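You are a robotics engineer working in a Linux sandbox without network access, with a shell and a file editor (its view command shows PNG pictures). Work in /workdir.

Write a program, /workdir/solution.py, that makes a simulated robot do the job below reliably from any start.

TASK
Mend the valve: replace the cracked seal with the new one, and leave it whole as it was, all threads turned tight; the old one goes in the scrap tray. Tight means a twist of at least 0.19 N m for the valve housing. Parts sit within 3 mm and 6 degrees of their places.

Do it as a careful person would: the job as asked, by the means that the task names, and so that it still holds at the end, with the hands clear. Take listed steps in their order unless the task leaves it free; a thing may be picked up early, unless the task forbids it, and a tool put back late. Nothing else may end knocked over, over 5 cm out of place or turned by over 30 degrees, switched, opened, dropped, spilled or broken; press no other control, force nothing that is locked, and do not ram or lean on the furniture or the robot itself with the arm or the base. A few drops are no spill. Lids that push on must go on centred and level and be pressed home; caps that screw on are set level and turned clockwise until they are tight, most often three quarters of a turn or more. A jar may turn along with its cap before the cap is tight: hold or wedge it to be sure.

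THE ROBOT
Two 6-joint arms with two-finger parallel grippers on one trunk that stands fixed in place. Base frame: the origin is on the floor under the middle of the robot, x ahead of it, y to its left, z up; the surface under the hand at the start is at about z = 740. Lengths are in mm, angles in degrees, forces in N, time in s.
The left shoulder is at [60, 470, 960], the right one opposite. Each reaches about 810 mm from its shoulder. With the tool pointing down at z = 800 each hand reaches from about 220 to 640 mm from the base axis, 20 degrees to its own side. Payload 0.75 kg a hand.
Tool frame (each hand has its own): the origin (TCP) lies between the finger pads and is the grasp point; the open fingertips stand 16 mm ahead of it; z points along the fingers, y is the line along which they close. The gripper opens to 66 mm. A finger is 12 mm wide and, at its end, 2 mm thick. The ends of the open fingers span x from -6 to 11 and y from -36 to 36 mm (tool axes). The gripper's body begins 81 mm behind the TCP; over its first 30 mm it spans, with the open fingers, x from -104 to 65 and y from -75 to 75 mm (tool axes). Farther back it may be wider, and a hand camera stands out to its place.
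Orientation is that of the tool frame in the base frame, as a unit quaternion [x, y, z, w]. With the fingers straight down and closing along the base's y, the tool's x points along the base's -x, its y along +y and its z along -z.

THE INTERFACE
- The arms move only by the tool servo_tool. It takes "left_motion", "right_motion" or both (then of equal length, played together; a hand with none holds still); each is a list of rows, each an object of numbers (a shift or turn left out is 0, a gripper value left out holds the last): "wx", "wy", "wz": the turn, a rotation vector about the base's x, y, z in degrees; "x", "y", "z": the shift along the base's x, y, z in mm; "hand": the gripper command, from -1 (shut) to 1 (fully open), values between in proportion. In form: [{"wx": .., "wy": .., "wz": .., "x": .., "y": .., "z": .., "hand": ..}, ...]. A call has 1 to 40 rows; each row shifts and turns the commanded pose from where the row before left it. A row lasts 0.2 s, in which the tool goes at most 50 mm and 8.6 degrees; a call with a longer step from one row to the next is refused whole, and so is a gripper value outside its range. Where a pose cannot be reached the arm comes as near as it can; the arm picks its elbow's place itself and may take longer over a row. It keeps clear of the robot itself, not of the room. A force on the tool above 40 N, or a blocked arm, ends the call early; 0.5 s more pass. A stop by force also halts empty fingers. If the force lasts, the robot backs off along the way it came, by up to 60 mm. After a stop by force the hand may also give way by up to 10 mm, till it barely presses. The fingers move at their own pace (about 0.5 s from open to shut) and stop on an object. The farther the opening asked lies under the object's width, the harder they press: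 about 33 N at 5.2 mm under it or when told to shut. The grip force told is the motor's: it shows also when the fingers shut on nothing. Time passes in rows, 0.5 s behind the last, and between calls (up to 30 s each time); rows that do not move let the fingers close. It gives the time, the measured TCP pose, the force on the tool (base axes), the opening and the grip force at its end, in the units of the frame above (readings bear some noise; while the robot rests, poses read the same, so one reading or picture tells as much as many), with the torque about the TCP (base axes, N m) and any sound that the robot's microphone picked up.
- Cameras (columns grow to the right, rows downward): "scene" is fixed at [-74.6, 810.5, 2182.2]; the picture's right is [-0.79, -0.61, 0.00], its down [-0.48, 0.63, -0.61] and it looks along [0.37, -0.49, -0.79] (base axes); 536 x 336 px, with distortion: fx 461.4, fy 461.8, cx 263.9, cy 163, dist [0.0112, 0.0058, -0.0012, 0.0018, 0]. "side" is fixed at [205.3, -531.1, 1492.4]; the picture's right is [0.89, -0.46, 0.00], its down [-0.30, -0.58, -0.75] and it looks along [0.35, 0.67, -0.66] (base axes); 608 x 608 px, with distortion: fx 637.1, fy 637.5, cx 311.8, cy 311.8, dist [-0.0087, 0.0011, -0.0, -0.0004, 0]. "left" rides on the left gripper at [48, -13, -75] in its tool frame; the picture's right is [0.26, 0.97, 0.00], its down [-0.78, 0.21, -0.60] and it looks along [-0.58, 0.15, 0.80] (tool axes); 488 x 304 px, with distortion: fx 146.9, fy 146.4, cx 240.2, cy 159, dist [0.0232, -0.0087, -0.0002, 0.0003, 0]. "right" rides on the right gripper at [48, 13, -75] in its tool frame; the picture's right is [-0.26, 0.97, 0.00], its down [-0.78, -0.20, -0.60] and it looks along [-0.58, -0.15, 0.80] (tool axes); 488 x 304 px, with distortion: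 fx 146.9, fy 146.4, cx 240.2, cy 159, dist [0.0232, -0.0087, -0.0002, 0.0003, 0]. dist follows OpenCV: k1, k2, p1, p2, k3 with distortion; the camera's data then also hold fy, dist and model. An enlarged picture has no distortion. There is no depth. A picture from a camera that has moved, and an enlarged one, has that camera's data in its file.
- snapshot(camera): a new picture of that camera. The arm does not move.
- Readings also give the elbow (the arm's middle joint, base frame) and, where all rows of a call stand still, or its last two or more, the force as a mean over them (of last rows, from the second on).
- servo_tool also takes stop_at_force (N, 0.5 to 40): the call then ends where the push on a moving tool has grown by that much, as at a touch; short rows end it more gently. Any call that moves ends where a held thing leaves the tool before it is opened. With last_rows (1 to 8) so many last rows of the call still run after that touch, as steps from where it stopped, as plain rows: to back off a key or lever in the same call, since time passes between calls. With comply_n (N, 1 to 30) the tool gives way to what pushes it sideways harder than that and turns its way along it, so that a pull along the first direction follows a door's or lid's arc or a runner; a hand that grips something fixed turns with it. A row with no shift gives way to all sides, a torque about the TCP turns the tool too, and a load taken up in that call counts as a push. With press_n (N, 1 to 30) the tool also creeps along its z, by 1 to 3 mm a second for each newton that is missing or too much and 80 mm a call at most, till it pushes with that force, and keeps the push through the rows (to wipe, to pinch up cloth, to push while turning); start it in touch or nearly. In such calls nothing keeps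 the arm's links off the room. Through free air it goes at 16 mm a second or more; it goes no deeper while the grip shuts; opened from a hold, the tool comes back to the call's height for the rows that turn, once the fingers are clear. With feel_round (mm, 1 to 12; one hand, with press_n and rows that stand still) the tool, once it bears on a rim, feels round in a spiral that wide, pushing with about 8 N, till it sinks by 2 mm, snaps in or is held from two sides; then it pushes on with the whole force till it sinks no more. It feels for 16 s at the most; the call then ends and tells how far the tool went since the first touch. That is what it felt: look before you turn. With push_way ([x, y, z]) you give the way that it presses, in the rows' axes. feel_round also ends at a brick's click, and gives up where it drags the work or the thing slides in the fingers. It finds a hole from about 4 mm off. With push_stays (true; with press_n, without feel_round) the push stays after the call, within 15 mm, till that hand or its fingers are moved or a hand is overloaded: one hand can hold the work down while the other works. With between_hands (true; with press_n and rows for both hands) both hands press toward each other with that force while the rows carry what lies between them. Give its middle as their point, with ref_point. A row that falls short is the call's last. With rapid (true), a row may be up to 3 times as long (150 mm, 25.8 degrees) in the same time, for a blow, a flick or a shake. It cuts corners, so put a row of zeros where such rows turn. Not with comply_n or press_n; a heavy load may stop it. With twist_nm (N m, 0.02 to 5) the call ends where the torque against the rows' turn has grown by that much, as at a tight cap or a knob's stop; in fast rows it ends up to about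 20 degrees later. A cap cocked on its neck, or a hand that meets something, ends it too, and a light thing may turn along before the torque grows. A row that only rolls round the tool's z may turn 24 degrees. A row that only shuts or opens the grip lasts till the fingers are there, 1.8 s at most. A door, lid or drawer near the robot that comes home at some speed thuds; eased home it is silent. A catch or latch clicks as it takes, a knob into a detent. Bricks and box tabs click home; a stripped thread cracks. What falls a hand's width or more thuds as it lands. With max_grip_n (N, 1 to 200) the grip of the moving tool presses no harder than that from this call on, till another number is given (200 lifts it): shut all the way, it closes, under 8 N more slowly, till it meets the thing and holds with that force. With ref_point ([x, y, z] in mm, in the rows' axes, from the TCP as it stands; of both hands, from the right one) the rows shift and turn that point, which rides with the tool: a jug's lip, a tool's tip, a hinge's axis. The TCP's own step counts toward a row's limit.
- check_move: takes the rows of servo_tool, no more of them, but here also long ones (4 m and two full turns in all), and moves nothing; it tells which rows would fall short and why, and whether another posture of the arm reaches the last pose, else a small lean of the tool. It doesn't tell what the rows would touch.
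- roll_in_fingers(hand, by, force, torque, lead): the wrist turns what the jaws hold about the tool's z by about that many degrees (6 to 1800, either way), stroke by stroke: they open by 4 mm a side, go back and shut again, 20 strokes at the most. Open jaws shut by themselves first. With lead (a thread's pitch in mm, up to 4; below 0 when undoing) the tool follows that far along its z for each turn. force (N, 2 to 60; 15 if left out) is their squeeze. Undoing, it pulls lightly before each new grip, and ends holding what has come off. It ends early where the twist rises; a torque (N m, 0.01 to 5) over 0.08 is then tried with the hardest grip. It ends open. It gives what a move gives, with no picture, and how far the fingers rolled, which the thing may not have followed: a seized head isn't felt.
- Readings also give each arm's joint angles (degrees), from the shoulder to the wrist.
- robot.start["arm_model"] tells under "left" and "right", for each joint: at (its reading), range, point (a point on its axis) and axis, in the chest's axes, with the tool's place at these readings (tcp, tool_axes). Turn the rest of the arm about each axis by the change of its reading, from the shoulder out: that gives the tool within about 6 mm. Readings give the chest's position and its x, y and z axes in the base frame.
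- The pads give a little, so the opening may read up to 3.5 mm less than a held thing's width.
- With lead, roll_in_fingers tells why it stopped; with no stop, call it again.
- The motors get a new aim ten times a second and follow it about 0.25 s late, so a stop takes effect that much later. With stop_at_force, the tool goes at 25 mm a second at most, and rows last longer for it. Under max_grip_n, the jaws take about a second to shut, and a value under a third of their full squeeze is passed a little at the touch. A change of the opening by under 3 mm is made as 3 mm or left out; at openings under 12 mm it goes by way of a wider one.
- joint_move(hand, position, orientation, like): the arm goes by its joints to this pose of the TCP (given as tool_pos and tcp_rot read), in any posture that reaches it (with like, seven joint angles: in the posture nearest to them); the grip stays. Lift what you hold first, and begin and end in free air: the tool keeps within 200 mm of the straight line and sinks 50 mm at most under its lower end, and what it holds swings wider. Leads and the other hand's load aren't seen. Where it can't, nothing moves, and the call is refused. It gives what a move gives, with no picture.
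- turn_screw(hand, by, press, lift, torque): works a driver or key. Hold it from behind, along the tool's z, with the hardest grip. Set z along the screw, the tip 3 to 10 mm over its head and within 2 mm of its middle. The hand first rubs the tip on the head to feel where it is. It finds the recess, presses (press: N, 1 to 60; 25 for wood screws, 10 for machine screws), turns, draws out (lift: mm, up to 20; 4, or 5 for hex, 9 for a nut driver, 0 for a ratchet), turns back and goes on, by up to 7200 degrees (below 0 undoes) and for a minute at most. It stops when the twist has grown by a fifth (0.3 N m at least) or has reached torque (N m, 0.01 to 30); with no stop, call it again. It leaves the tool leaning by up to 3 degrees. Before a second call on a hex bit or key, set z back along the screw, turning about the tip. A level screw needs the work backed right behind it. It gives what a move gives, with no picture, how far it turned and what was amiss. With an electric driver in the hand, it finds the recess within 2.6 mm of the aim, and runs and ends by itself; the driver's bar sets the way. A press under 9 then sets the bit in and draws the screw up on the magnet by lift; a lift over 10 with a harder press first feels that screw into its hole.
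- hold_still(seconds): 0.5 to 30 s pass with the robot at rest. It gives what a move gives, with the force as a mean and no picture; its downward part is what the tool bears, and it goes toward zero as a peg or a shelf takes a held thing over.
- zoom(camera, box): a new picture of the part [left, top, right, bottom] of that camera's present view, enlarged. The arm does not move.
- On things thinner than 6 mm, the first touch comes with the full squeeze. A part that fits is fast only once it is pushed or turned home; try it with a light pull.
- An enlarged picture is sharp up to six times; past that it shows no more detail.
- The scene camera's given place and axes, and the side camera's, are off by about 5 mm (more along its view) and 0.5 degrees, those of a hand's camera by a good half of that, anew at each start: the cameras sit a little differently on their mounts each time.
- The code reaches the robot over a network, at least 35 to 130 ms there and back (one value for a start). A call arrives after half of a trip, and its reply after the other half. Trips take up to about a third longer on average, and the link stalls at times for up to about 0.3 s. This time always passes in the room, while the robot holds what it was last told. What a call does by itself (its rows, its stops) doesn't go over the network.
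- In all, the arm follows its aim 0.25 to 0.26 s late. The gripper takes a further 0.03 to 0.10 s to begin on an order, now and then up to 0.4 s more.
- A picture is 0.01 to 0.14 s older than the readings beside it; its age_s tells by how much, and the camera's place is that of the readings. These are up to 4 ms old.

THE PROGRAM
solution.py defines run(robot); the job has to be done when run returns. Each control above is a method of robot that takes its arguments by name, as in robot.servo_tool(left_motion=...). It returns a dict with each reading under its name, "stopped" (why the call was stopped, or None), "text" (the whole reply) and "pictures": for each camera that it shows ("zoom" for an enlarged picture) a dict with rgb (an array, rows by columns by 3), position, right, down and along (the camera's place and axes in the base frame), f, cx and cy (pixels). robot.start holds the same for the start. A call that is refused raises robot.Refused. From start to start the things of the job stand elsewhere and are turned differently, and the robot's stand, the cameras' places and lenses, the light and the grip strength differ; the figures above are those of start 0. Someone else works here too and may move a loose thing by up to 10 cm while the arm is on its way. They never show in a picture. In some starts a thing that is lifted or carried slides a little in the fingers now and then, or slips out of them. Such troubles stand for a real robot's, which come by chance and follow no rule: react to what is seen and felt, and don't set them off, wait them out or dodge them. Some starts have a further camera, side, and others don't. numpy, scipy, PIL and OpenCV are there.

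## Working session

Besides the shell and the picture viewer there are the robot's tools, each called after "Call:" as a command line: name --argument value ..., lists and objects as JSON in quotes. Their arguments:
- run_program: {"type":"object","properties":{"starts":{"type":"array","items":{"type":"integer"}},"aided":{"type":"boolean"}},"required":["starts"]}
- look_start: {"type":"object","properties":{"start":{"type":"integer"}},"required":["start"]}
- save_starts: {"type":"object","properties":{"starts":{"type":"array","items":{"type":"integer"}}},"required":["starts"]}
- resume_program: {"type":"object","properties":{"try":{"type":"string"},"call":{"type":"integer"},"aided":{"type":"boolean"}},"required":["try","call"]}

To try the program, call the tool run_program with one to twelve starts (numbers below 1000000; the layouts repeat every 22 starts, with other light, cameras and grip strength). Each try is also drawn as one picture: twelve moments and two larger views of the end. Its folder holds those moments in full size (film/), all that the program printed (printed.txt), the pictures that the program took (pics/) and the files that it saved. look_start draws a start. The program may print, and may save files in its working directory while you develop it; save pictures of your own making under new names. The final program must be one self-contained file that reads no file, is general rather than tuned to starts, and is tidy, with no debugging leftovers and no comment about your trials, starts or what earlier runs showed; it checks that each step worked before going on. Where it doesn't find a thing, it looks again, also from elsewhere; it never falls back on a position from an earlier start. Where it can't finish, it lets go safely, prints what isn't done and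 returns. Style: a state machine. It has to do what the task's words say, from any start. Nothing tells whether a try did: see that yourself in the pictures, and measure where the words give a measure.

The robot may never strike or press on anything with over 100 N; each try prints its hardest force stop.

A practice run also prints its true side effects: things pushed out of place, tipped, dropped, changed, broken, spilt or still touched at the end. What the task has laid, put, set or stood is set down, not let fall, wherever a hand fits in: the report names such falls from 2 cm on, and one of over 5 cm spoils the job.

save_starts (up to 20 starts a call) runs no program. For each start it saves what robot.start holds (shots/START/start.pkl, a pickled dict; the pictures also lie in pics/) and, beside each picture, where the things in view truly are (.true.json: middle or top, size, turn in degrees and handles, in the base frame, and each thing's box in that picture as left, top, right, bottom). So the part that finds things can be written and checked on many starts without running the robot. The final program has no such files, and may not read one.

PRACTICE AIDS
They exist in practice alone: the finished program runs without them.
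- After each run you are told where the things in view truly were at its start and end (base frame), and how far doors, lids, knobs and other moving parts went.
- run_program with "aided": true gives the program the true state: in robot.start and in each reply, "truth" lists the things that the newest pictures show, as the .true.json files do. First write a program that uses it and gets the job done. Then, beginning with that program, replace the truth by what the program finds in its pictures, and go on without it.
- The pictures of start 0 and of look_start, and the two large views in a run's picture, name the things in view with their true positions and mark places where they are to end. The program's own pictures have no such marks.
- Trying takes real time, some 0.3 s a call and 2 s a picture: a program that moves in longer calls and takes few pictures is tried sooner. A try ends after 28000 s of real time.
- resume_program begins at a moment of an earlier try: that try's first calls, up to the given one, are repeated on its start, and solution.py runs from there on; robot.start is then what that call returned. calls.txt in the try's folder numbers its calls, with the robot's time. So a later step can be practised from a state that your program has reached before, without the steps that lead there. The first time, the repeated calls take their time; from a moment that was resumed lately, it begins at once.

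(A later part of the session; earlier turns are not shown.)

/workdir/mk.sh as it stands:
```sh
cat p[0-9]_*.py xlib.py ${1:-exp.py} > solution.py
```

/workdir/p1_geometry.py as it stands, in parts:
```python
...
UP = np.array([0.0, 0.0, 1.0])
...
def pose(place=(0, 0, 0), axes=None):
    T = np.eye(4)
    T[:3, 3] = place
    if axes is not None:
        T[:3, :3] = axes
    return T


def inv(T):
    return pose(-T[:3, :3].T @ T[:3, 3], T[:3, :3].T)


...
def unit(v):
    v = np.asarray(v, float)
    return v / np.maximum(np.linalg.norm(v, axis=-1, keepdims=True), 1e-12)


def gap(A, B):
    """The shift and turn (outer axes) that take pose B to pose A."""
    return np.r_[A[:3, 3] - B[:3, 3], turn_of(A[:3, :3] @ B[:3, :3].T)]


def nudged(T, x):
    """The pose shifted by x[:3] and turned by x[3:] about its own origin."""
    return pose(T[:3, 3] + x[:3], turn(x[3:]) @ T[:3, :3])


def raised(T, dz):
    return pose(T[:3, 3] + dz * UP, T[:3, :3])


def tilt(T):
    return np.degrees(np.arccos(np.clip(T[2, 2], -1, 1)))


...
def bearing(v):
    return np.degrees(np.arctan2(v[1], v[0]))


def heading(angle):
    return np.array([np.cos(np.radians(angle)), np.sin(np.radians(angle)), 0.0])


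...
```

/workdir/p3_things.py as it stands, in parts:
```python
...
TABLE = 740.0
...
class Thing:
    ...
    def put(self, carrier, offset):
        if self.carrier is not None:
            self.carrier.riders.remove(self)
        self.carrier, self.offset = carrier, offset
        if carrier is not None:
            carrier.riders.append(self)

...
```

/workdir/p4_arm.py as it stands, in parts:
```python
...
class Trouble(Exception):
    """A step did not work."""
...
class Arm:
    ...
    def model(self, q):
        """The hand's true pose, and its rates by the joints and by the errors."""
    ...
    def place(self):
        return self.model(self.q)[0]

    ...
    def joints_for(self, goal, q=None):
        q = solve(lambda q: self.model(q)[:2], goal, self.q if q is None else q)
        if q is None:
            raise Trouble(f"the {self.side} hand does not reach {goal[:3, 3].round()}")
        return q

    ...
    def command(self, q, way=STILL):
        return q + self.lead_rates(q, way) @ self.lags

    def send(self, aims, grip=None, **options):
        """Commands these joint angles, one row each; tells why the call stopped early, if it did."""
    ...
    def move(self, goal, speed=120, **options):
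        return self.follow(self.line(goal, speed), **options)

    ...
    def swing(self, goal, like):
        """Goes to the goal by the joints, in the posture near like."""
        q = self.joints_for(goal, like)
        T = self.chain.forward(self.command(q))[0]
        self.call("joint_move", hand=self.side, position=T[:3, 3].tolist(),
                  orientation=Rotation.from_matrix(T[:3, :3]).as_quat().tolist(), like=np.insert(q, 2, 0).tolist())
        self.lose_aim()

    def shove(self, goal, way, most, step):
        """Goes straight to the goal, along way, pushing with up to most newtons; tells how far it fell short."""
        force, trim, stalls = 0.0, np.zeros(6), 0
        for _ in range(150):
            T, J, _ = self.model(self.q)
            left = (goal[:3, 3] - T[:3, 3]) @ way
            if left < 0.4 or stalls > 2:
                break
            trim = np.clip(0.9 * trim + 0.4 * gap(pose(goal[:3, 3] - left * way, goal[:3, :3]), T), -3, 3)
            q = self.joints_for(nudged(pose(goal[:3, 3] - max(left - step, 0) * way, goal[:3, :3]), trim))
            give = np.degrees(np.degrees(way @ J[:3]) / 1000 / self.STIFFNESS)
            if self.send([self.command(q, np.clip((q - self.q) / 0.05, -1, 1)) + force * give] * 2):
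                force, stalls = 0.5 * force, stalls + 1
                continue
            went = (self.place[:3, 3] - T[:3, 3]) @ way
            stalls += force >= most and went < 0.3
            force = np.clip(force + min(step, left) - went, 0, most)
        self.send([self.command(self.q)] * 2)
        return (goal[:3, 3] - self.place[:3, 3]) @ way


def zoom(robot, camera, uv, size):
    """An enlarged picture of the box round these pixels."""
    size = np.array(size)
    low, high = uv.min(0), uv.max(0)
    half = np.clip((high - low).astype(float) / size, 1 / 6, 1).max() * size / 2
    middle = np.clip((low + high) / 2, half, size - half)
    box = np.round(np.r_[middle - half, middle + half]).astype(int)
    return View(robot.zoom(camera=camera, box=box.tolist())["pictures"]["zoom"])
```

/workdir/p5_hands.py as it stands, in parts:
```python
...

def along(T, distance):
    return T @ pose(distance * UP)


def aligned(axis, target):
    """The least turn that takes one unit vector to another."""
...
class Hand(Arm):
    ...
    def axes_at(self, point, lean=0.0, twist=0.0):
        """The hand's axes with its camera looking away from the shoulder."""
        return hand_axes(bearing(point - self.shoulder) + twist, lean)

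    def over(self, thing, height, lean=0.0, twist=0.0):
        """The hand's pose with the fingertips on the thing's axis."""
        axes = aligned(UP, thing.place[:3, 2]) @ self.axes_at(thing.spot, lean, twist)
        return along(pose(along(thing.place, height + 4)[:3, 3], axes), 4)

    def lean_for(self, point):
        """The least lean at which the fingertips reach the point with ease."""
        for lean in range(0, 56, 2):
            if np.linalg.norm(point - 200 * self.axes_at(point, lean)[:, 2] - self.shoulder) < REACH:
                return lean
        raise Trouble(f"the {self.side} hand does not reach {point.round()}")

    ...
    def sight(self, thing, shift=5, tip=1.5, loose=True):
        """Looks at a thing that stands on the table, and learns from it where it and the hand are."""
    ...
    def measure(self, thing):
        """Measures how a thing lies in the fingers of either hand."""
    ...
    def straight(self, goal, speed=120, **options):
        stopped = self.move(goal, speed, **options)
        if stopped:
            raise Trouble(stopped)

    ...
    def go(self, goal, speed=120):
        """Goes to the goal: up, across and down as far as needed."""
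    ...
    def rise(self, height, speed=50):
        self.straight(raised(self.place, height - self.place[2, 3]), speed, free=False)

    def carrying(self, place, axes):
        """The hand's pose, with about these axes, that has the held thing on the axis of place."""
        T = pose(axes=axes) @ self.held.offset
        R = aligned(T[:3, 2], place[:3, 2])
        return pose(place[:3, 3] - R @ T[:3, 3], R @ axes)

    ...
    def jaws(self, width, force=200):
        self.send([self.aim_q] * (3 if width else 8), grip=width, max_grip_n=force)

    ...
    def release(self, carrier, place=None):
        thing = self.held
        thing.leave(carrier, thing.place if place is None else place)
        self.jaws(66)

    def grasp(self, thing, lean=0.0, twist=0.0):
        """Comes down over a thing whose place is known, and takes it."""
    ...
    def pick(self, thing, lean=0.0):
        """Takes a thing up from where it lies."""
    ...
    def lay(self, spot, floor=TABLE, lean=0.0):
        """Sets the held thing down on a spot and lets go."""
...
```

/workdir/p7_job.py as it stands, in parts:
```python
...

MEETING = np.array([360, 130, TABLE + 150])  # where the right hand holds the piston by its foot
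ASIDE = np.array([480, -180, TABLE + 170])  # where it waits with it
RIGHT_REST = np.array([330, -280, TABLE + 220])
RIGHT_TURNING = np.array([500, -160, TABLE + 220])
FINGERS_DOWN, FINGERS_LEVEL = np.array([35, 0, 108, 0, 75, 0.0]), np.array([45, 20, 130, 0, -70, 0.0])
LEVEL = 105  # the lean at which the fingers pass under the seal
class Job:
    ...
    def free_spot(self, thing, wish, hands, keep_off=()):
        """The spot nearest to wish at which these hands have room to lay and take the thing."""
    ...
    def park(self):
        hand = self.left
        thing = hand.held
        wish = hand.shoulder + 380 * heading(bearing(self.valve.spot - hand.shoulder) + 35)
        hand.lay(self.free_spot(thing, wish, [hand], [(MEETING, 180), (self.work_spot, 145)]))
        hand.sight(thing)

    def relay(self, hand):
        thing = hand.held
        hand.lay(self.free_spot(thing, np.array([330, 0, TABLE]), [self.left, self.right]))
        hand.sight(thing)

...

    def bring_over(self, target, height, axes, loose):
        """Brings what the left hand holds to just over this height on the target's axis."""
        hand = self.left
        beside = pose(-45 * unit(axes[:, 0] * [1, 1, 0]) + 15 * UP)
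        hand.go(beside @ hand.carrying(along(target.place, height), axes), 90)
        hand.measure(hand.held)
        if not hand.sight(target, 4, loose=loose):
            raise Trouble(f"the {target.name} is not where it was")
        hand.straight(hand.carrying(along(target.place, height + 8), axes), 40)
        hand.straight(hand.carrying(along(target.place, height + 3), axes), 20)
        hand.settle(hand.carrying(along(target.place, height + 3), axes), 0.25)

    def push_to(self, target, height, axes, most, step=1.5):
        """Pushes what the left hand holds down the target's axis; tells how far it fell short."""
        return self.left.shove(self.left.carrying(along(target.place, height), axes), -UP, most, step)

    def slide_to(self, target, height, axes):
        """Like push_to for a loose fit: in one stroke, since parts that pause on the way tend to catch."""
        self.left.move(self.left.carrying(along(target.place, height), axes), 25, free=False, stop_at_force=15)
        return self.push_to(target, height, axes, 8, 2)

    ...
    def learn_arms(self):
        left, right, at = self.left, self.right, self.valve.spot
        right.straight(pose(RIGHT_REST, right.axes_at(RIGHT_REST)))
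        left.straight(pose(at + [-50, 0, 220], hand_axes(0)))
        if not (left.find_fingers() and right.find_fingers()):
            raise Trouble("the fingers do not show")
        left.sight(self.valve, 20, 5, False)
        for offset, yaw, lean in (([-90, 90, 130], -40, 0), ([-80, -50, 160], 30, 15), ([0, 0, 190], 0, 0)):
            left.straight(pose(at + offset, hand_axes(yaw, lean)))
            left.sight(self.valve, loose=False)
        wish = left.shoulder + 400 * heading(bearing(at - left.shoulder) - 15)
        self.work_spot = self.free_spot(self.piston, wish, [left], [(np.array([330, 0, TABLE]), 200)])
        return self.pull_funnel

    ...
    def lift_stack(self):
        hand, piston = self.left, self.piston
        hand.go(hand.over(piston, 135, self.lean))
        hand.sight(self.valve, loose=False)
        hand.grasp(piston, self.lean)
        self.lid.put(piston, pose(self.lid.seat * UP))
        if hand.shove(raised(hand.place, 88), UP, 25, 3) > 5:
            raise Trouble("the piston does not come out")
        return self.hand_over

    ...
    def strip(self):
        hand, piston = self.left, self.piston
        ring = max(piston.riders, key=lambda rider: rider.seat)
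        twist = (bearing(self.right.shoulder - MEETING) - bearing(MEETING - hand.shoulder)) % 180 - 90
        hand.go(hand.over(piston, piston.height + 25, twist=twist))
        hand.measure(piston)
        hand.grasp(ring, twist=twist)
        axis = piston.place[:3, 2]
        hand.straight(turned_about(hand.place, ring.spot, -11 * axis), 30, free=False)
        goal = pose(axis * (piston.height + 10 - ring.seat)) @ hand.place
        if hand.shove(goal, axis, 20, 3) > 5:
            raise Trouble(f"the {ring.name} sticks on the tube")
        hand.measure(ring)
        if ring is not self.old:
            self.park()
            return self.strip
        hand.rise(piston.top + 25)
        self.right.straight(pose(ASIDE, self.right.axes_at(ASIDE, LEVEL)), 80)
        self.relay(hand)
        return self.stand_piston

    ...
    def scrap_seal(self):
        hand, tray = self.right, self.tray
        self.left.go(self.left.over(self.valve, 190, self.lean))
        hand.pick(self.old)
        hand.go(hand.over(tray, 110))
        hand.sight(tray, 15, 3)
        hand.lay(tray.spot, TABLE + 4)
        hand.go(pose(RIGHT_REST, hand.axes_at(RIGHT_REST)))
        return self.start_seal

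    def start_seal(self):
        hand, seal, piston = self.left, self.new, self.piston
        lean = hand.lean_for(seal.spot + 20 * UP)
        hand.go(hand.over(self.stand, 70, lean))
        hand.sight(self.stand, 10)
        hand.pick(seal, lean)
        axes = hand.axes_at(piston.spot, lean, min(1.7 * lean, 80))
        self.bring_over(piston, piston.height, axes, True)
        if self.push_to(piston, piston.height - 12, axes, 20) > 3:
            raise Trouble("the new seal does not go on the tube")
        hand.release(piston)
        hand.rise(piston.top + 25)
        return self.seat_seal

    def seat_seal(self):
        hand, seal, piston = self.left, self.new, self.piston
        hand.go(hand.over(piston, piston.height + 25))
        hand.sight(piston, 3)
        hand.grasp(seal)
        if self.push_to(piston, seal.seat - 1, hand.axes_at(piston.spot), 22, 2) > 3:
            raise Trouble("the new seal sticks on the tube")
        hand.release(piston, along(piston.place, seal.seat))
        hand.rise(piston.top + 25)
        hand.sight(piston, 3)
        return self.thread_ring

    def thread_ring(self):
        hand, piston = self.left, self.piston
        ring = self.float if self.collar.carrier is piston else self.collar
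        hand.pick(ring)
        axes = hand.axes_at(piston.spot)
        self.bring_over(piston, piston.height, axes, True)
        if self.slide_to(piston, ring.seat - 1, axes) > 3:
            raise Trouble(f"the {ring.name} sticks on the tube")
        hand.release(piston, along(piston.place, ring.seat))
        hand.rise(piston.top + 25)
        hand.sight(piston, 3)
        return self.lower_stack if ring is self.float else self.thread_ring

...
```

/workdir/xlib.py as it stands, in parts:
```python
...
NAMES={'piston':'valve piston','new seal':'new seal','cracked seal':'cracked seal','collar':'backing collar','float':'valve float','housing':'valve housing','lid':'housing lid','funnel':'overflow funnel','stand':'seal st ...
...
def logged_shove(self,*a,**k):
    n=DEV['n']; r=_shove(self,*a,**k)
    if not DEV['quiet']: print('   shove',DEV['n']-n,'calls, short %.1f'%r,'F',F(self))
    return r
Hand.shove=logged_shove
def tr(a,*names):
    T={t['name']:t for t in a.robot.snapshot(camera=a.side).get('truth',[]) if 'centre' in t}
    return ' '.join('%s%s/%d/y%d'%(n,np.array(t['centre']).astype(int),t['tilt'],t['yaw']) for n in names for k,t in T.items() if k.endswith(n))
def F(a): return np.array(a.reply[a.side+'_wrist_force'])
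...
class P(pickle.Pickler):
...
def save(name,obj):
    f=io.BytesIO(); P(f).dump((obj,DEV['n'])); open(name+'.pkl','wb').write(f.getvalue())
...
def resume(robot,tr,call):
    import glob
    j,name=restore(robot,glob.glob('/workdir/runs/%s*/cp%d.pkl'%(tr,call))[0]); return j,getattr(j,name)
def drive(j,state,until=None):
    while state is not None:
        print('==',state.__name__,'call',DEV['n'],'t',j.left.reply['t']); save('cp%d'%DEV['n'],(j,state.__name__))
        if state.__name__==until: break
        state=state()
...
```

Call:
resume_program --try "053_start3" --call 370 --aided true

```text
start 3: the program crashed; ended at 791 s after 93 calls; force stops 0; side effects: fv backing is still touched; picture: runs/062_start3/film.png
truly, at the start (base frame, mm): valve piston middle [520.0, 310.0, 822.0], turned -90.0 degrees; new seal middle [368.0, 131.0, 762.0], turned -86.0 degrees; backing collar middle [520.0, 310.0, 799.0], turned -90.0 degrees; valve housing middle [520.0, 310.0, 804.0], turned -90.0 degrees; housing lid middle [520.0, 310.0, 845.0], turned -90.0 degrees; overflow funnel middle [520.0, 310.0, 884.0], turned -90.0 degrees; cracked seal middle [520.0, 310.0, 789.0], turned -90.0 degrees; scrap top [520.0, -180.0, 744.0], turned -90.0 degrees; seal stand middle [368.0, 131.0, 753.0], turned -86.0 degrees; scrap tray middle [520.0, -180.0, 752.0], turned -90.0 degrees
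truly, at the end (base frame, mm): valve piston middle [301.0, 278.0, 793.0], turned -113.0 degrees; new seal middle [301.0, 279.0, 760.0], turned -78.0 degrees; backing collar middle [302.0, 277.0, 847.0], turned -134.0 degrees; valve housing middle [520.0, 310.0, 804.0], turned -90.0 degrees; housing lid middle [352.0, 611.0, 749.0], turned -68.0 degrees; overflow funnel middle [432.0, 570.0, 759.0], turned -56.0 degrees; cracked seal middle [518.0, -169.0, 746.0], turned 178.0 degrees; scrap top [520.0, -169.0, 744.0], turned -90.0 degrees; seal stand middle [368.0, 131.0, 753.0], turned -86.0 degrees; scrap tray middle [520.0, -169.0, 752.0], turned -90.0 degrees
== seat_seal call 370 t 664.2
   #0 l piston 0.72 n269 [ 0.3 -0.5  0.1 -0.3 -0.2] err [0.3 0.1 0.1] tilt 0.3/0
   close new seal at [ 0.4 -0.4 -1.6] -> [ 1.  -0.7 -1.6] w 48.3 F [ 3.  -1.3 -1.8] [ 5.  -2.9 -0.1]
   shove 56 calls, short 1.6 F [-2.3  2.9  0.5]
   #1 l piston 0.91 n226 [ 0.6 -0.2  1.4  0.4  0.1] err [-0.2  0.6  1.4] tilt 0.5/0
== thread_ring call 435 t 741.0
   #2 l collar 0.91 n252 [ 0.1  0.9 -0.4  0.   0.4] err [-0.6  0.4 -0.4] tilt 0.4/0
   #3 l collar 0.94 n342 [-0.3  0.   0.1 -0.   0.1] err [-0.5  0.4  0.1] tilt 0.1/0
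   close collar at [-0.7  0.1  5.4] -> [-0.4  0.1  5.4] w 32.8 F [ 3.1 -1.1 -3.3] [ 3.8 -0.9  1.1]
   #4 l collar 0.89 n286 [ 0.3  0.2  0.6 -0.1 -0. ] err [-0.1  0.4 -0.3] tilt 0.1/0
   #5 l piston 0.98 n206 [-0.4 -0.1 -0.   0.2  0.1] err [-0.3  0.6 -0. ] tilt 0.2/0
   ! call 454 servo_tool  stopped in row 6 (left hand): the force on the tool changed by as much as was asked; the c 
   shove 9 calls, short 78.2 F [-0.3  1.9 -2.5]
Traceback (most recent call last):
  File "solution.py", line 1266, in run
    try: test(robot)
         ~~~~^^^^^^^
  File "solution.py", line 1297, in test
    j,s=resume(robot,'053',370); drive(j,s)
                                 ~~~~~^^^^^
  File "solution.py", line 1280, in drive
    state=state()
  File "solution.py", line 1174, in thread_ring
    raise Trouble(f"the {ring.name} sticks on the tube")
<run_path>.Trouble: the collar sticks on the tube
```

```bash
cd /workdir && cat > exp.py <<'E'
def test(robot):
    j,s=resume(robot,'050',168); L,R=j.left,j.right; P=j.piston; ring=j.collar; DEV['quiet']=True
    tw0=(bearing(R.shoulder - MEETING) - bearing(MEETING - L.shoulder)) % 180 - 90
    L.go(L.over(P,131,twist=tw0)); L.measure(P); L.grasp(ring,twist=tw0)
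    c=lambda h,tw,d=np.zeros(3): pose(d)@L.carrying(along(P0,h),L.axes_at(P.spot,0,tw0+tw))
    h=lambda: (inv(P.place)@ring.place)[2,3]
    P0=P.place; L.move(c(85,-11),30,free=False); print(tr(L,'collar','piston')); save('cp%d'%DEV['n'],(j,'strip')); print(DEV['n'])
    for tw in (-11,-8,-14,-5,-17,-2,-20,0,-22,-25,-28,-31,-34,-37,-40,-45):
        out=[]
        for rep in range(2):
            for a,b in ((85,103.5),(103.5,92)):
                L.move(c(a,tw),20,free=False); L.move(c(b,tw),12,free=False); out.append('%.1f/%d'%(h(),F(R)[2]))
                if abs(h()-b)>3:
                    out[-1]+='*'
                    for d in ([2.5,0,0],[-2.5,0,0],[0,2.5,0],[0,-2.5,0])*2:
                        L.move(c(b,tw,np.array(d)),20,free=False); out[-1]+='w'
                        if abs(h()-b)<3: break
        print(tw,out,tr(L,'collar','piston')); L.measure(ring)
E
sh mk.sh
```

```text
(no output)
```

Call:
resume_program --try "050_start3" --call 168 --aided true

```text
start 3: the program ran to its end; ended at 686 s after 177 calls; force stops 0; side effects: fv piston is still touched; fv backing is still touched; picture: runs/063_start3/film.png
truly, at the start (base frame, mm): valve piston middle [520.0, 310.0, 822.0], turned -90.0 degrees; new seal middle [368.0, 131.0, 762.0], turned -86.0 degrees; backing collar middle [520.0, 310.0, 799.0], turned -90.0 degrees; valve housing middle [520.0, 310.0, 804.0], turned -90.0 degrees; housing lid middle [520.0, 310.0, 845.0], turned -90.0 degrees; overflow funnel middle [520.0, 310.0, 884.0], turned -90.0 degrees; cracked seal middle [520.0, 310.0, 789.0], turned -90.0 degrees; scrap top [520.0, -180.0, 744.0], turned -90.0 degrees; seal stand middle [368.0, 131.0, 753.0], turned -86.0 degrees; scrap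 tray middle [520.0, -180.0, 752.0], turned -90.0 degrees
truly, at the end (base frame, mm): valve piston middle [361.0, 130.0, 944.0], turned -123.0 degrees; new seal middle [368.0, 131.0, 762.0], turned -86.0 degrees; backing collar middle [361.0, 129.0, 992.0], turned -167.0 degrees; valve float middle [442.0, 661.0, 752.0], turned -69.0 degrees; valve housing middle [520.0, 310.0, 804.0], turned -90.0 degrees; housing lid middle [352.0, 611.0, 749.0], turned -68.0 degrees; overflow funnel middle [432.0, 570.0, 759.0], turned -56.0 degrees; cracked seal middle [361.0, 130.0, 911.0], turned -123.0 degrees; scrap top [520.0, -180.0, 744.0], turned -90.0 degrees; seal stand middle [368.0, 131.0, 753.0], turned -86.0 degrees; scrap tray middle [520.0, -180.0, 752.0], turned -90.0 degrees; leaflet middle [758.0, 148.0, 873.0], turned -97.0 degrees
collar[361 130 981]/0/y-132 piston[361 130 944]/0/y-121
177
-11 ['101.8/0', '91.9/0', '102.4/0', '93.5/0'] collar[361 129 992]/1/y-132 piston[361 129 944]/1/y-121
-8 ['100.7/0', '91.5/0', '102.1/0', '93.2/0'] collar[361 128 992]/1/y-129 piston[361 129 944]/0/y-121
-14 ['99.4/0*w', '91.2/0', '104.7/0', '95.0/0'] collar[362 129 994]/1/y-135 piston[362 129 944]/1/y-121
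-5 ['103.2/0', '92.6/0', '102.9/0', '92.7/0'] collar[361 130 992]/1/y-126 piston[361 129 944]/1/y-121
-17 ['99.1/0*w', '90.5/0', '101.9/0', '90.9/0'] collar[362 129 989]/1/y-138 piston[361 129 944]/1/y-122
-2 ['100.0/0*w', '88.3/0*w', '100.0/-1*w', '89.5/0'] collar[361 130 989]/1/y-124 piston[361 129 944]/0/y-122
-20 ['102.2/0', '93.6/0', '102.2/0', '94.2/0'] collar[361 129 993]/3/y-142 piston[361 129 944]/0/y-122
0 ['99.2/0*w', '90.7/0', '101.4/0', '92.3/0'] collar[361 129 991]/1/y-122 piston[361 130 944]/0/y-122
-22 ['102.6/0', '92.7/0', '100.5/0*w', '91.3/0'] collar[361 130 990]/1/y-144 piston[361 129 944]/0/y-122
-25 ['99.5/0*w', '92.8/0', '101.5/0', '93.7/0'] collar[361 129 993]/4/y-147 piston[361 129 944]/1/y-122
-28 ['100.6/0', '92.1/0', '100.7/0', '92.8/0'] collar[361 129 992]/1/y-150 piston[360 130 944]/0/y-122
-31 ['100.5/0', '92.5/0', '101.9/0', '92.3/0'] collar[361 129 991]/1/y-153 piston[361 130 944]/0/y-122
-34 ['100.8/0', '91.3/0', '103.9/0', '91.8/0'] collar[361 130 991]/3/y-156 piston[360 130 944]/0/y-122
-37 ['100.9/0', '90.7/0', '101.8/0', '91.3/0'] collar[360 130 990]/3/y-159 piston[361 130 944]/0/y-122
-40 ['100.9/0', '89.4/0', '101.2/0', '91.8/0'] collar[359 130 991]/4/y-162 piston[360 130 944]/0/y-122
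-45 ['101.2/0', '92.0/0', '101.4/0', '94.2/0'] collar[361 129 992]/4/y-167 piston[361 130 944]/0/y-123
```

```bash
cd /workdir && cat > exp.py <<'E'
def test(robot):
    j,s=resume(robot,'053',432); L=j.left; P=j.piston; DEV['quiet']=True
    for ring in (j.float,j.collar):
        def st():
            tr(L); T=DEV['truth']; c,p=T[NAMES[ring.name]],T['valve piston']; return (c['centre'][2]-ring.height/2-p['centre'][2]+53,p['centre'][2]-793,c['tilt'],p['tilt'],(c['yaw']-p['yaw']))
        ring.tips=10.5; spot=ring.spot; L.pick(ring); A=L.axes_at(P.spot,0,11 if ring is j.collar else 0)
        for rep in range(2):
            j.bring_over(P,106,A,True); r=j.slide_to(P,75,A); print(ring.name,r,st())
            if r>5: return
            out=[]
            for h in (85,92,96,99,102,105,108,112):
                L.move(L.carrying(along(P.place,h),A),10,free=False); out.append(st()[:2])
            print(out,st())
            if out[-1][0]<106: return
        L.lay(spot)
E
sh mk.sh
```

```text
(no output)
```

Call:
resume_program --try "053_start3" --call 432 --aided true

```text
start 3: the program ran to its end; ended at 1012 s after 173 calls; force stops 0; side effects: none; picture: runs/064_start3/film.png
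truly, at the start (base frame, mm): valve piston middle [520.0, 310.0, 822.0], turned -90.0 degrees; new seal middle [368.0, 131.0, 762.0], turned -86.0 degrees; backing collar middle [520.0, 310.0, 799.0], turned -90.0 degrees; valve housing middle [520.0, 310.0, 804.0], turned -90.0 degrees; housing lid middle [520.0, 310.0, 845.0], turned -90.0 degrees; overflow funnel middle [520.0, 310.0, 884.0], turned -90.0 degrees; cracked seal middle [520.0, 310.0, 789.0], turned -90.0 degrees; scrap top [520.0, -180.0, 744.0], turned -90.0 degrees; seal stand middle [368.0, 131.0, 753.0], turned -86.0 degrees; scrap tray middle [520.0, -180.0, 752.0], turned -90.0 degrees
truly, at the end (base frame, mm): valve piston middle [304.0, 277.0, 793.0], turned -111.0 degrees; new seal middle [304.0, 277.0, 761.0], turned -77.0 degrees; backing collar middle [394.0, 489.0, 748.0], turned -92.0 degrees; valve float middle [442.0, 660.0, 752.0], turned -70.0 degrees; valve housing middle [520.0, 310.0, 804.0], turned -90.0 degrees; housing lid middle [352.0, 611.0, 749.0], turned -68.0 degrees; overflow funnel middle [432.0, 570.0, 759.0], turned -56.0 degrees; cracked seal middle [518.0, -169.0, 746.0], turned 178.0 degrees; scrap top [520.0, -169.0, 744.0], turned -90.0 degrees; scrap tray middle [520.0, -169.0, 752.0], turned -90.0 degrees; seal stand middle [368.0, 131.0, 753.0], turned -86.0 degrees
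float -0.6636501596161679 (74.0, 0.0, 0, 0, -22.0)
[(85.0, 0.0), (93.0, 0.0), (96.0, 0.0), (100.0, 0.0), (103.0, 0.0), (106.0, 0.0), (109.0, 0.0), (113.0, 0.0)] (113.0, 0.0, 0, 0, -22.0)
float 0.4347450611566046 (75.0, 0.0, 0, 0, -22.0)
[(85.0, 0.0), (93.0, 0.0), (97.0, 0.0), (99.0, 0.0), (103.0, 0.0), (105.0, 0.0), (108.0, 0.0), (112.0, 0.0)] (112.0, 0.0, 0, 0, -23.0)
collar 0.026411368942376612 (75.0, 0.0, 0, 0, -11.0)
[(85.0, 0.0), (92.0, 0.0), (96.0, 0.0), (100.0, 0.0), (103.0, 0.0), (105.0, 0.0), (109.0, 0.0), (113.0, 0.0)] (113.0, 0.0, 0, 0, -11.0)
collar -0.05558552019340368 (75.0, 0.0, 0, 0, -12.0)
[(86.0, 0.0), (92.0, 0.0), (98.0, 0.0), (100.0, 0.0), (102.0, 0.0), (105.0, 0.0), (109.0, 0.0), (113.0, 0.0)] (113.0, 0.0, 1, 0, -11.0)
```

```bash
cd /workdir && cat > exp.py <<'E'
def test(robot):
    j,s=resume(robot,'053',432); L=j.left; P=j.piston; DEV['quiet']=True; ring=j.collar
    def st():
        tr(L); T=DEV['truth']; c,p=T[NAMES[ring.name]],T['valve piston']; return (c['centre'][2]-ring.height/2-p['centre'][2]+53,p['centre'][2]-793,c['tilt'],p['tilt'],(c['yaw']-p['yaw']))
    for tips,tws in ((10.5,(0,0,-1,-1,1,-2)),(6.5,(11,11,11,11,0,0,0))):
        ring.tips=tips; spot=ring.spot; L.pick(ring)
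        for tw in tws:
            A=L.axes_at(P.spot,0,tw)
            j.bring_over(P,106,A,True); r=j.slide_to(P,85,A); a=st()
            if r>5: print('down hook',tips,tw,a); return
            for h in (96,99,102,105,112): L.move(L.carrying(along(P.place,h),A),10,free=False)
            b=st(); print(tips,tw,a,b)
            if b[0]<106: return
        L.lay(spot)
E
sh mk.sh
```

```text
(no output)
```

Call:
resume_program --try "053_start3" --call 432 --aided true

```text
start 3: the program ran to its end; ended at 822 s after 50 calls; force stops 0; side effects: fv backing is still touched; picture: runs/065_start3/film.png
truly, at the start (base frame, mm): valve piston middle [520.0, 310.0, 822.0], turned -90.0 degrees; new seal middle [368.0, 131.0, 762.0], turned -86.0 degrees; backing collar middle [520.0, 310.0, 799.0], turned -90.0 degrees; valve housing middle [520.0, 310.0, 804.0], turned -90.0 degrees; housing lid middle [520.0, 310.0, 845.0], turned -90.0 degrees; overflow funnel middle [520.0, 310.0, 884.0], turned -90.0 degrees; cracked seal middle [520.0, 310.0, 789.0], turned -90.0 degrees; scrap top [520.0, -180.0, 744.0], turned -90.0 degrees; seal stand middle [368.0, 131.0, 753.0], turned -86.0 degrees; scrap tray middle [520.0, -180.0, 752.0], turned -90.0 degrees
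truly, at the end (base frame, mm): valve piston middle [301.0, 279.0, 793.0], turned -114.0 degrees; new seal middle [301.0, 280.0, 762.0], turned -79.0 degrees; backing collar middle [302.0, 278.0, 845.0], turned -136.0 degrees; valve housing middle [520.0, 310.0, 804.0], turned -90.0 degrees; housing lid middle [352.0, 611.0, 749.0], turned -68.0 degrees; overflow funnel middle [432.0, 570.0, 759.0], turned -56.0 degrees; cracked seal middle [518.0, -169.0, 746.0], turned 178.0 degrees; scrap top [520.0, -169.0, 744.0], turned -90.0 degrees; seal stand middle [368.0, 131.0, 753.0], turned -86.0 degrees; scrap tray middle [520.0, -169.0, 752.0], turned -90.0 degrees
10.5 0 (85.0, 0.0, 0, 0, -21.0) (112.0, 0.0, 0, 0, -21.0)
   ! call 472 servo_tool  stopped in row 7 (left hand): the force on the tool changed by as much as was asked; the c 
down hook 10.5 0 (97.0, 0.0, 16, 0, -22.0)
```

```bash
cd /workdir && cat > exp.py <<'E'
def test(robot):
    j,s=resume(robot,'055',461); L=j.left; P=j.piston; DEV['quiet']=True; ring=j.collar
    def st():
        tr(L); T=DEV['truth']; c,p=T[NAMES[ring.name]],T['valve piston']; return tuple(int(v) for v in (c['centre'][2]-ring.height/2-p['centre'][2]+53,p['centre'][2]-793,c['tilt'],p['tilt'],(c['yaw']-p['yaw'])))
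    for tw in (10,10,10,7,7,13,13,-12,-12,-9,-15,32,32,5,5,15,15,10,10,3,3,17,17):
        A=L.axes_at(P.spot,0,tw)
        j.bring_over(P,106,A,True); r=j.slide_to(P,85,A); a=st()
        if r>5: print('down hook',tw,a); return
        bs=[]
        for k in range(5):
            for h in (96,99,102,105): L.move(L.carrying(along(P.place,h),A),10,free=False)
            bs.append(st())
            if bs[-1][1]<2: break
            r=j.slide_to(P,90,A); bs.append(round(r))
            if r>5: print('stuck',tw,a,bs); return
        print(tw,a,bs); L.move(L.carrying(along(P.place,112),A),10,free=False)
E
sh mk.sh
```

```text
(no output)
```

Call:
resume_program --try "055_start3" --call 461 --aided true

```text
start 3: the program ran to its end; ended at 817 s after 20 calls; force stops 0; side effects: fv backing is still touched; picture: runs/066_start3/film.png
truly, at the start (base frame, mm): valve piston middle [520.0, 310.0, 822.0], turned -90.0 degrees; new seal middle [368.0, 131.0, 762.0], turned -86.0 degrees; backing collar middle [520.0, 310.0, 799.0], turned -90.0 degrees; valve housing middle [520.0, 310.0, 804.0], turned -90.0 degrees; housing lid middle [520.0, 310.0, 845.0], turned -90.0 degrees; overflow funnel middle [520.0, 310.0, 884.0], turned -90.0 degrees; cracked seal middle [520.0, 310.0, 789.0], turned -90.0 degrees; scrap top [520.0, -180.0, 744.0], turned -90.0 degrees; seal stand middle [368.0, 131.0, 753.0], turned -86.0 degrees; scrap tray middle [520.0, -180.0, 752.0], turned -90.0 degrees
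truly, at the end (base frame, mm): valve piston middle [304.0, 278.0, 793.0], turned -112.0 degrees; new seal middle [304.0, 278.0, 761.0], turned -78.0 degrees; backing collar middle [303.0, 278.0, 848.0], turned -123.0 degrees; valve float middle [442.0, 661.0, 752.0], turned -69.0 degrees; valve housing middle [520.0, 310.0, 804.0], turned -90.0 degrees; housing lid middle [352.0, 611.0, 749.0], turned -68.0 degrees; overflow funnel middle [432.0, 570.0, 759.0], turned -56.0 degrees; cracked seal middle [518.0, -169.0, 746.0], turned 178.0 degrees; scrap top [520.0, -169.0, 744.0], turned -90.0 degrees; seal stand middle [368.0, 131.0, 753.0], turned -86.0 degrees; scrap tray middle [520.0, -169.0, 752.0], turned -90.0 degrees
   ! call 471 servo_tool  stopped in row 6 (left hand): the force on the tool changed by as much as was asked; the c 
down hook 10 (100, 0, 4, 0, -11)
```

```bash
cd /workdir && cp p7_job.py old/p7_table.py && python3 - <<'E'
s=open('p4_arm.py').read()
a=s.index("    def shove("); b=s.index("def zoom(")
s=s[:a]+'''    def shove(self, work, goal, most, step):
        """Goes to the goal along the work's axis, with up to most newtons; tells how far it fell short.

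        The work may give way, as in the other hand; the goal then moves with it.
        """
        start = work.place
        goal, force, trim, stalls = inv(start) @ goal, 0.0, np.zeros(6), 0
        sign = np.sign((goal - inv(start) @ self.place)[2, 3])

        def left():
            return sign * (goal - inv(work.place) @ self.place)[2, 3]

        for _ in range(150):
            before = left()
            if before < 0.4 or stalls > 2:
                break
            T, J, _ = self.model(self.q)
            trim = np.clip(0.9 * trim + 0.4 * gap(along(work.place, -sign * before) @ goal, T), -3, 3)
            q = self.joints_for(nudged(along(work.place, -sign * max(before - step, 0)) @ goal, trim))
            give = np.degrees(np.degrees(sign * work.place[:3, 2] @ J[:3]) / 1000 / self.STIFFNESS)
            if self.send([self.command(q, np.clip((q - self.q) / 0.05, -1, 1)) + force * give] * 2):
                force, stalls = 0.5 * force, stalls + 1
                continue
            stalls += force >= most and before - left() < 0.3
            force = np.clip(force + min(step, before) - (before - left()), 0, most)
        short = left()
        self.send([self.command(self.q)] * 2)
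        if np.linalg.norm((work.place - start)[:3, 3]) > 3:
            self.move(start @ inv(work.place) @ self.place, 20, free=False)
        return short


'''+s[b:]
open('p4_arm.py','w').write(s)
s=open('p5_hands.py').read()
s=s.replace('''def along(T, distance):
    return T @ pose(distance * UP)


''','')
open('p5_hands.py','w').write(s)
s=open('p1_geometry.py').read()
s=s.replace('''def tilt(T):''','''def along(T, distance):
    return T @ pose(distance * UP)


def tilt(T):''')
open('p1_geometry.py','w').write(s)

s=open('p7_job.py').read()
s=s.replace("np.array([360, 130, TABLE + 150])","np.array([360, 130, TABLE + 165])").replace("np.array([480, -180, TABLE + 170])","np.array([520, -330, TABLE + 190])")
s=s.replace("[(MEETING, 180), (self.work_spot, 145)]","[(MEETING, 180)]")
s=s.replace('''        wish = left.shoulder + 400 * heading(bearing(at - left.shoulder) - 15)
        self.work_spot = self.free_spot(self.piston, wish, [left], [(np.array([330, 0, TABLE]), 200)])
''','')
s=s.replace("def bring_over(self, target, height, axes, loose):","def bring_over(self, target, height, axes):")
s=s.replace('''        if not hand.sight(target, 4, loose=loose):
''','''        if target.carrier is self.right:
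            hand.measure(target)
        elif not hand.sight(target, 4, loose=False):
''')
s=s.replace("return self.left.shove(self.left.carrying(along(target.place, height), axes), -UP, most, step)","return self.left.shove(target, self.left.carrying(along(target.place, height), axes), most, step)")
s=s.replace("hand.shove(raised(hand.place, 88), UP, 25, 3)","hand.shove(self.valve, raised(hand.place, 88), 25, 3)")
s=s.replace("hand.shove(goal, axis, 20, 3)","hand.shove(piston, goal, 20, 3)")
a=s.index("        hand.rise(piston.top + 25)\n        self.right.straight(pose(ASIDE")
s=s[:a]+'''        return self.start_seal

    def start_seal(self):
        hand, right, seal, piston = self.left, self.right, self.new, self.piston
        hand.rise(piston.top + 25)
        right.straight(pose(ASIDE, right.axes_at(ASIDE, LEVEL)), 80)
        self.relay(hand)
        lean = hand.lean_for(seal.spot + 20 * UP)
        hand.go(hand.over(self.stand, 70, lean))
        hand.sight(self.stand, 10)
        hand.pick(seal, lean)
        axes = hand.axes_at(MEETING, lean, -lean)
        hand.go(pose(MEETING + (piston.height + 40) * UP, axes), 90)
        right.straight(right.carrying(pose(MEETING), right.axes_at(MEETING, LEVEL)), 80)
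        self.bring_over(piston, piston.height, axes)
        if self.push_to(piston, piston.height - 16, axes, 20) > 3:
            raise Trouble("the new seal does not go on the tube")
        hand.release(piston)
        hand.rise(piston.top + 25)
        return self.thread_collar

    def thread_collar(self):
        hand, piston, collar = self.left, self.piston, self.collar
        hand.pick(collar)
        axes = hand.axes_at(MEETING)
        self.bring_over(piston, piston.height, axes)
        self.slide_to(piston, self.new.offset[2, 3] + 4, axes)
        if self.push_to(piston, collar.seat - 2, axes, 24, 2.5) > 4:
            raise Trouble("the collar does not push the seal home")
        self.new.put(piston, pose(self.new.seat * UP))
        hand.release(piston, along(piston.place, collar.seat))
        hand.rise(piston.top + 25)
        hand.measure(piston)
        return self.thread_float

    def thread_float(self):
        hand, piston, ring = self.left, self.piston, self.float
        hand.pick(ring)
        axes = hand.axes_at(MEETING)
        self.bring_over(piston, piston.height, axes)
        if self.slide_to(piston, ring.seat - 1, axes) > 3:
            raise Trouble("the float sticks on the tube")
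        hand.release(piston, along(piston.place, ring.seat))
        hand.rise(piston.top + 25)
        return self.take_stack

    def take_stack(self):
        left, right, piston = self.left, self.right, self.piston
        left.go(left.over(piston, piston.height + 25, self.lean))
        left.measure(piston)
        left.grasp(piston, self.lean)
        right.jaws(66)
        right.straight(pose(-70 * unit(right.place[:3, 2] * [1, 1, 0])) @ right.place, 50)
        right.straight(pose(RIGHT_TURNING, right.axes_at(RIGHT_TURNING, 80)))
        right.swing(pose(RIGHT_REST, right.axes_at(RIGHT_REST)), FINGERS_DOWN)
        return self.lower_stack

    def lower_stack(self):
        hand, piston, valve = self.left, self.piston, self.valve
        axes = hand.axes_at(valve.spot, self.lean)
        self.bring_over(valve, 102, axes)
        if self.slide_to(valve, 28, axes) > 3:
            raise Trouble("the piston sticks in the housing")
        hand.release(valve, along(valve.place, 29))
        hand.rise(piston.top + 25)
        hand.sight(valve, 3, loose=False)
        return self.fit_lid

    def fit_lid(self):
        hand, lid, valve = self.left, self.lid, self.valve
        hand.pick(lid, self.lean)
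        axes = hand.axes_at(valve.spot, self.lean)
        self.bring_over(valve, 135, axes)
        self.slide_to(valve, 104, axes)
        self.push_to(valve, 93, axes, 22)
        hand.release(valve, along(valve.place, 96))
        hand.rise(valve.top + 25)
        hand.sight(valve, 3, loose=False)
        return self.fit_funnel

    def fit_funnel(self):
        hand, funnel, valve = self.left, self.funnel, self.valve
        hand.pick(funnel, self.lean)
        axes = hand.axes_at(valve.spot, self.lean)
        self.bring_over(valve, 135, axes)
        self.push_to(valve, 122, axes, 22, 1)
        hand.release(self.piston, along(self.piston.place, funnel.seat))
        hand.rise(valve.top + 25)
        hand.sight(valve, 3, loose=False)
        return self.scrap_seal

    def scrap_seal(self):
        hand, tray = self.right, self.tray
        hand.pick(self.old)
        hand.go(hand.over(tray, 110))
        hand.sight(tray, 15, 3)
        hand.lay(tray.spot, TABLE + 4)
        hand.go(pose(RIGHT_REST, hand.axes_at(RIGHT_REST)))
        return None
'''
open('p7_job.py','w').write(s)
s=open('xlib.py').read()
s=s.replace("""'F',F(self))
    return r""","""'F',F(self),'work moved',(a[0].spot-p).round(1))
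    return r""").replace("n=DEV['n']; r=_shove","n=DEV['n']; p=a[0].spot; r=_shove")
open('xlib.py','w').write(s)
E
cat > exp.py <<'E'
def test(robot):
    j,s=resume(robot,'049',75); drive(j,s)
E
sh mk.sh
```

```text
(no output)
```

Call:
resume_program --try "049_start3" --call 75 --aided true

```text
start 3: the program ran to its end; ended at 1074 s after 546 calls; force stops 0; side effects: none; picture: runs/067_start3/film.png
truly, at the start (base frame, mm): valve piston middle [520.0, 310.0, 822.0], turned -90.0 degrees; new seal middle [368.0, 131.0, 762.0], turned -86.0 degrees; backing collar middle [520.0, 310.0, 799.0], turned -90.0 degrees; valve housing middle [520.0, 310.0, 804.0], turned -90.0 degrees; housing lid middle [520.0, 310.0, 845.0], turned -90.0 degrees; overflow funnel middle [520.0, 310.0, 884.0], turned -90.0 degrees; cracked seal middle [520.0, 310.0, 789.0], turned -90.0 degrees; scrap top [520.0, -180.0, 744.0], turned -90.0 degrees; seal stand middle [368.0, 131.0, 753.0], turned -86.0 degrees; scrap tray middle [520.0, -180.0, 752.0], turned -90.0 degrees
truly, at the end (base frame, mm): valve piston middle [520.0, 310.0, 822.0], turned -97.0 degrees; new seal middle [519.0, 309.0, 791.0], turned -58.0 degrees; backing collar middle [519.0, 310.0, 801.0], turned -116.0 degrees; valve float middle [519.0, 310.0, 821.0], turned -116.0 degrees; valve housing middle [520.0, 310.0, 804.0], turned -90.0 degrees; housing lid middle [520.0, 310.0, 845.0], turned -114.0 degrees; overflow funnel middle [520.0, 310.0, 884.0], turned -91.0 degrees; cracked seal middle [518.0, -167.0, 746.0], turned 178.0 degrees; scrap top [517.0, -171.0, 744.0], turned -90.0 degrees; leaflet middle [758.0, 148.0, 873.0], turned -97.0 degrees; seal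 stand middle [368.0, 131.0, 753.0], turned -86.0 degrees; scrap tray middle [517.0, -171.0, 752.0], turned -90.0 degrees
ed [-0.6 -0.7 -5. ]
== take_stack call 434 t 767.8
   #32 l piston 0.65 n195 [ 1.2  0.7  0.4  0.5 -0.7] err [-0.1  0.4  0.4] tilt 1.0/1
   close piston at [-0.3 -1.5 87.6] -> [-0.8 -1.4 87.9] w 22.5 F [-4.7  5.6 -4.9] [-4.9  6.4  0. ]
== lower_stack call 445 t 793.6
   #33 l piston 0.61 n141 [-0.1 -0.5  0.4 -0.4 -0. ] err [-0.7  0.7  0.1] tilt 0.4/1
   #34 l valve 0.80 n181 [-0.1  0.1 -1.  -0.  -0.1] err [-0.2  0.1 -1. ] tilt 0.1/0
   shove 9 calls, short 1.5 F [ 5.4 -1.9  0. ] work moved [0. 0. 0.]
   #35 l valve 0.96 n367 [-0.2 -0.2 -0.4 -0.1  0. ] err [-0.2 -0.  -0.4] tilt 0.1/0
== fit_lid call 468 t 831.8
   #36 l lid 0.68 n188 [ 0.9  1.5 -0.1  0.  -0.3] err [-0.1  0.7 -0.1] tilt 0.3/0
   #37 l lid 0.64 n223 [-0.   0.1  0.2 -0.  -0.1] err [-0.2  0.9  0.2] tilt 0.1/0
   close lid at [-0.1  0.2  8.6] -> [-0.1  0.5  8.7] w 57.3 F [-0.7 -0.1 -2.6] [ 0.8  0.7 -0.4]
   #38 l lid 0.68 n216 [ 0.7  0.8  0.2  0.4 -0.5] err [-0.3  0.1 -0.3] tilt 0.5/0
   #39 l valve 0.93 n239 [-0.5  0.1 -0.6 -0.1 -0. ] err [-0.5  0.3 -0.6] tilt 0.1/0
   ! call 493 servo_tool  stopped in row 7 (left hand): the force on the tool changed by as much as was asked; the c 
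   shove 10 calls, short 15.8 F [-14.6   4.6  -3.5] work moved [0. 0. 0.]
   ! call 532 servo_tool ['heard: snap']  
   shove 37 calls, short 2.4 F [-14.7   4.2  -6.9] work moved [0. 0. 0.]
   #40 l valve 0.96 n325 [ 0.3  0.  -0.1 -0.  -0.1] err [ 0.2  0.1 -0.1] tilt 0.1/0
== fit_funnel call 543 t 940.8
   #41 l funnel 0.98 n238 [ 0.3  0.4  0.2 -0.1  0.1] err [-0.1  0.3  0.2] tilt 0.1/0
   #42 l funnel 0.90 n284 [-0.   0.1  0.  -0.   0.1] err [-0.   0.3  0. ] tilt 0.1/0
   close funnel at [-0.7 -1.1 23.2] -> [-0.5 -1.1 23.3] w 33.4 F [-4.6 -1.6 -1.5] [1.9 0.  0.7]
   #43 l funnel 0.87 n196 [ 0.1  1.3  1.5  2.9 -0.4] err [-0.3  0.1  0.8] tilt 2.9/3
   #44 l valve 1.00 n196 [-0.1  0.1 -0.6 -0.1 -0.2] err [-0.3  0.3 -0.6] tilt 0.2/0
   ! call 590 servo_tool ['heard: snap']  
   shove 32 calls, short -0.4 F [ 6.7 -2.6  3. ] work moved [0. 0. 0.]
   #45 l valve 0.97 n352 [ 0.3  0.   0.2  0.1 -0.2] err [ 0.1 -0.1  0.2] tilt 0.3/0
== scrap_seal call 601 t 1027.7
   #46 r cracked seal 0.95 n229 [-2.6 -1.2 -1.4  0.2  0.4] err [-3.4 -0.3 -1.4] tilt 0.4/0
   #47 r cracked seal 0.96 n308 [-0.2  0.3  0.5 -0.   0. ] err [-2.6 -1.3  0.5] tilt 0.0/0
   close cracked seal at [ 0.3 -0.   0.8] -> [ 0.2 -0.2  0.9] w 45.8 F [-4.1 -6.2 -1.1] [ 1.2  2.3 -0.3]
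   #48 r tray 0.76 n70 [ 0.3 -0.7 -6.4 -5.3 -0.8] err [ 0.2  0.4 -6. ] tilt 5.3/0
```

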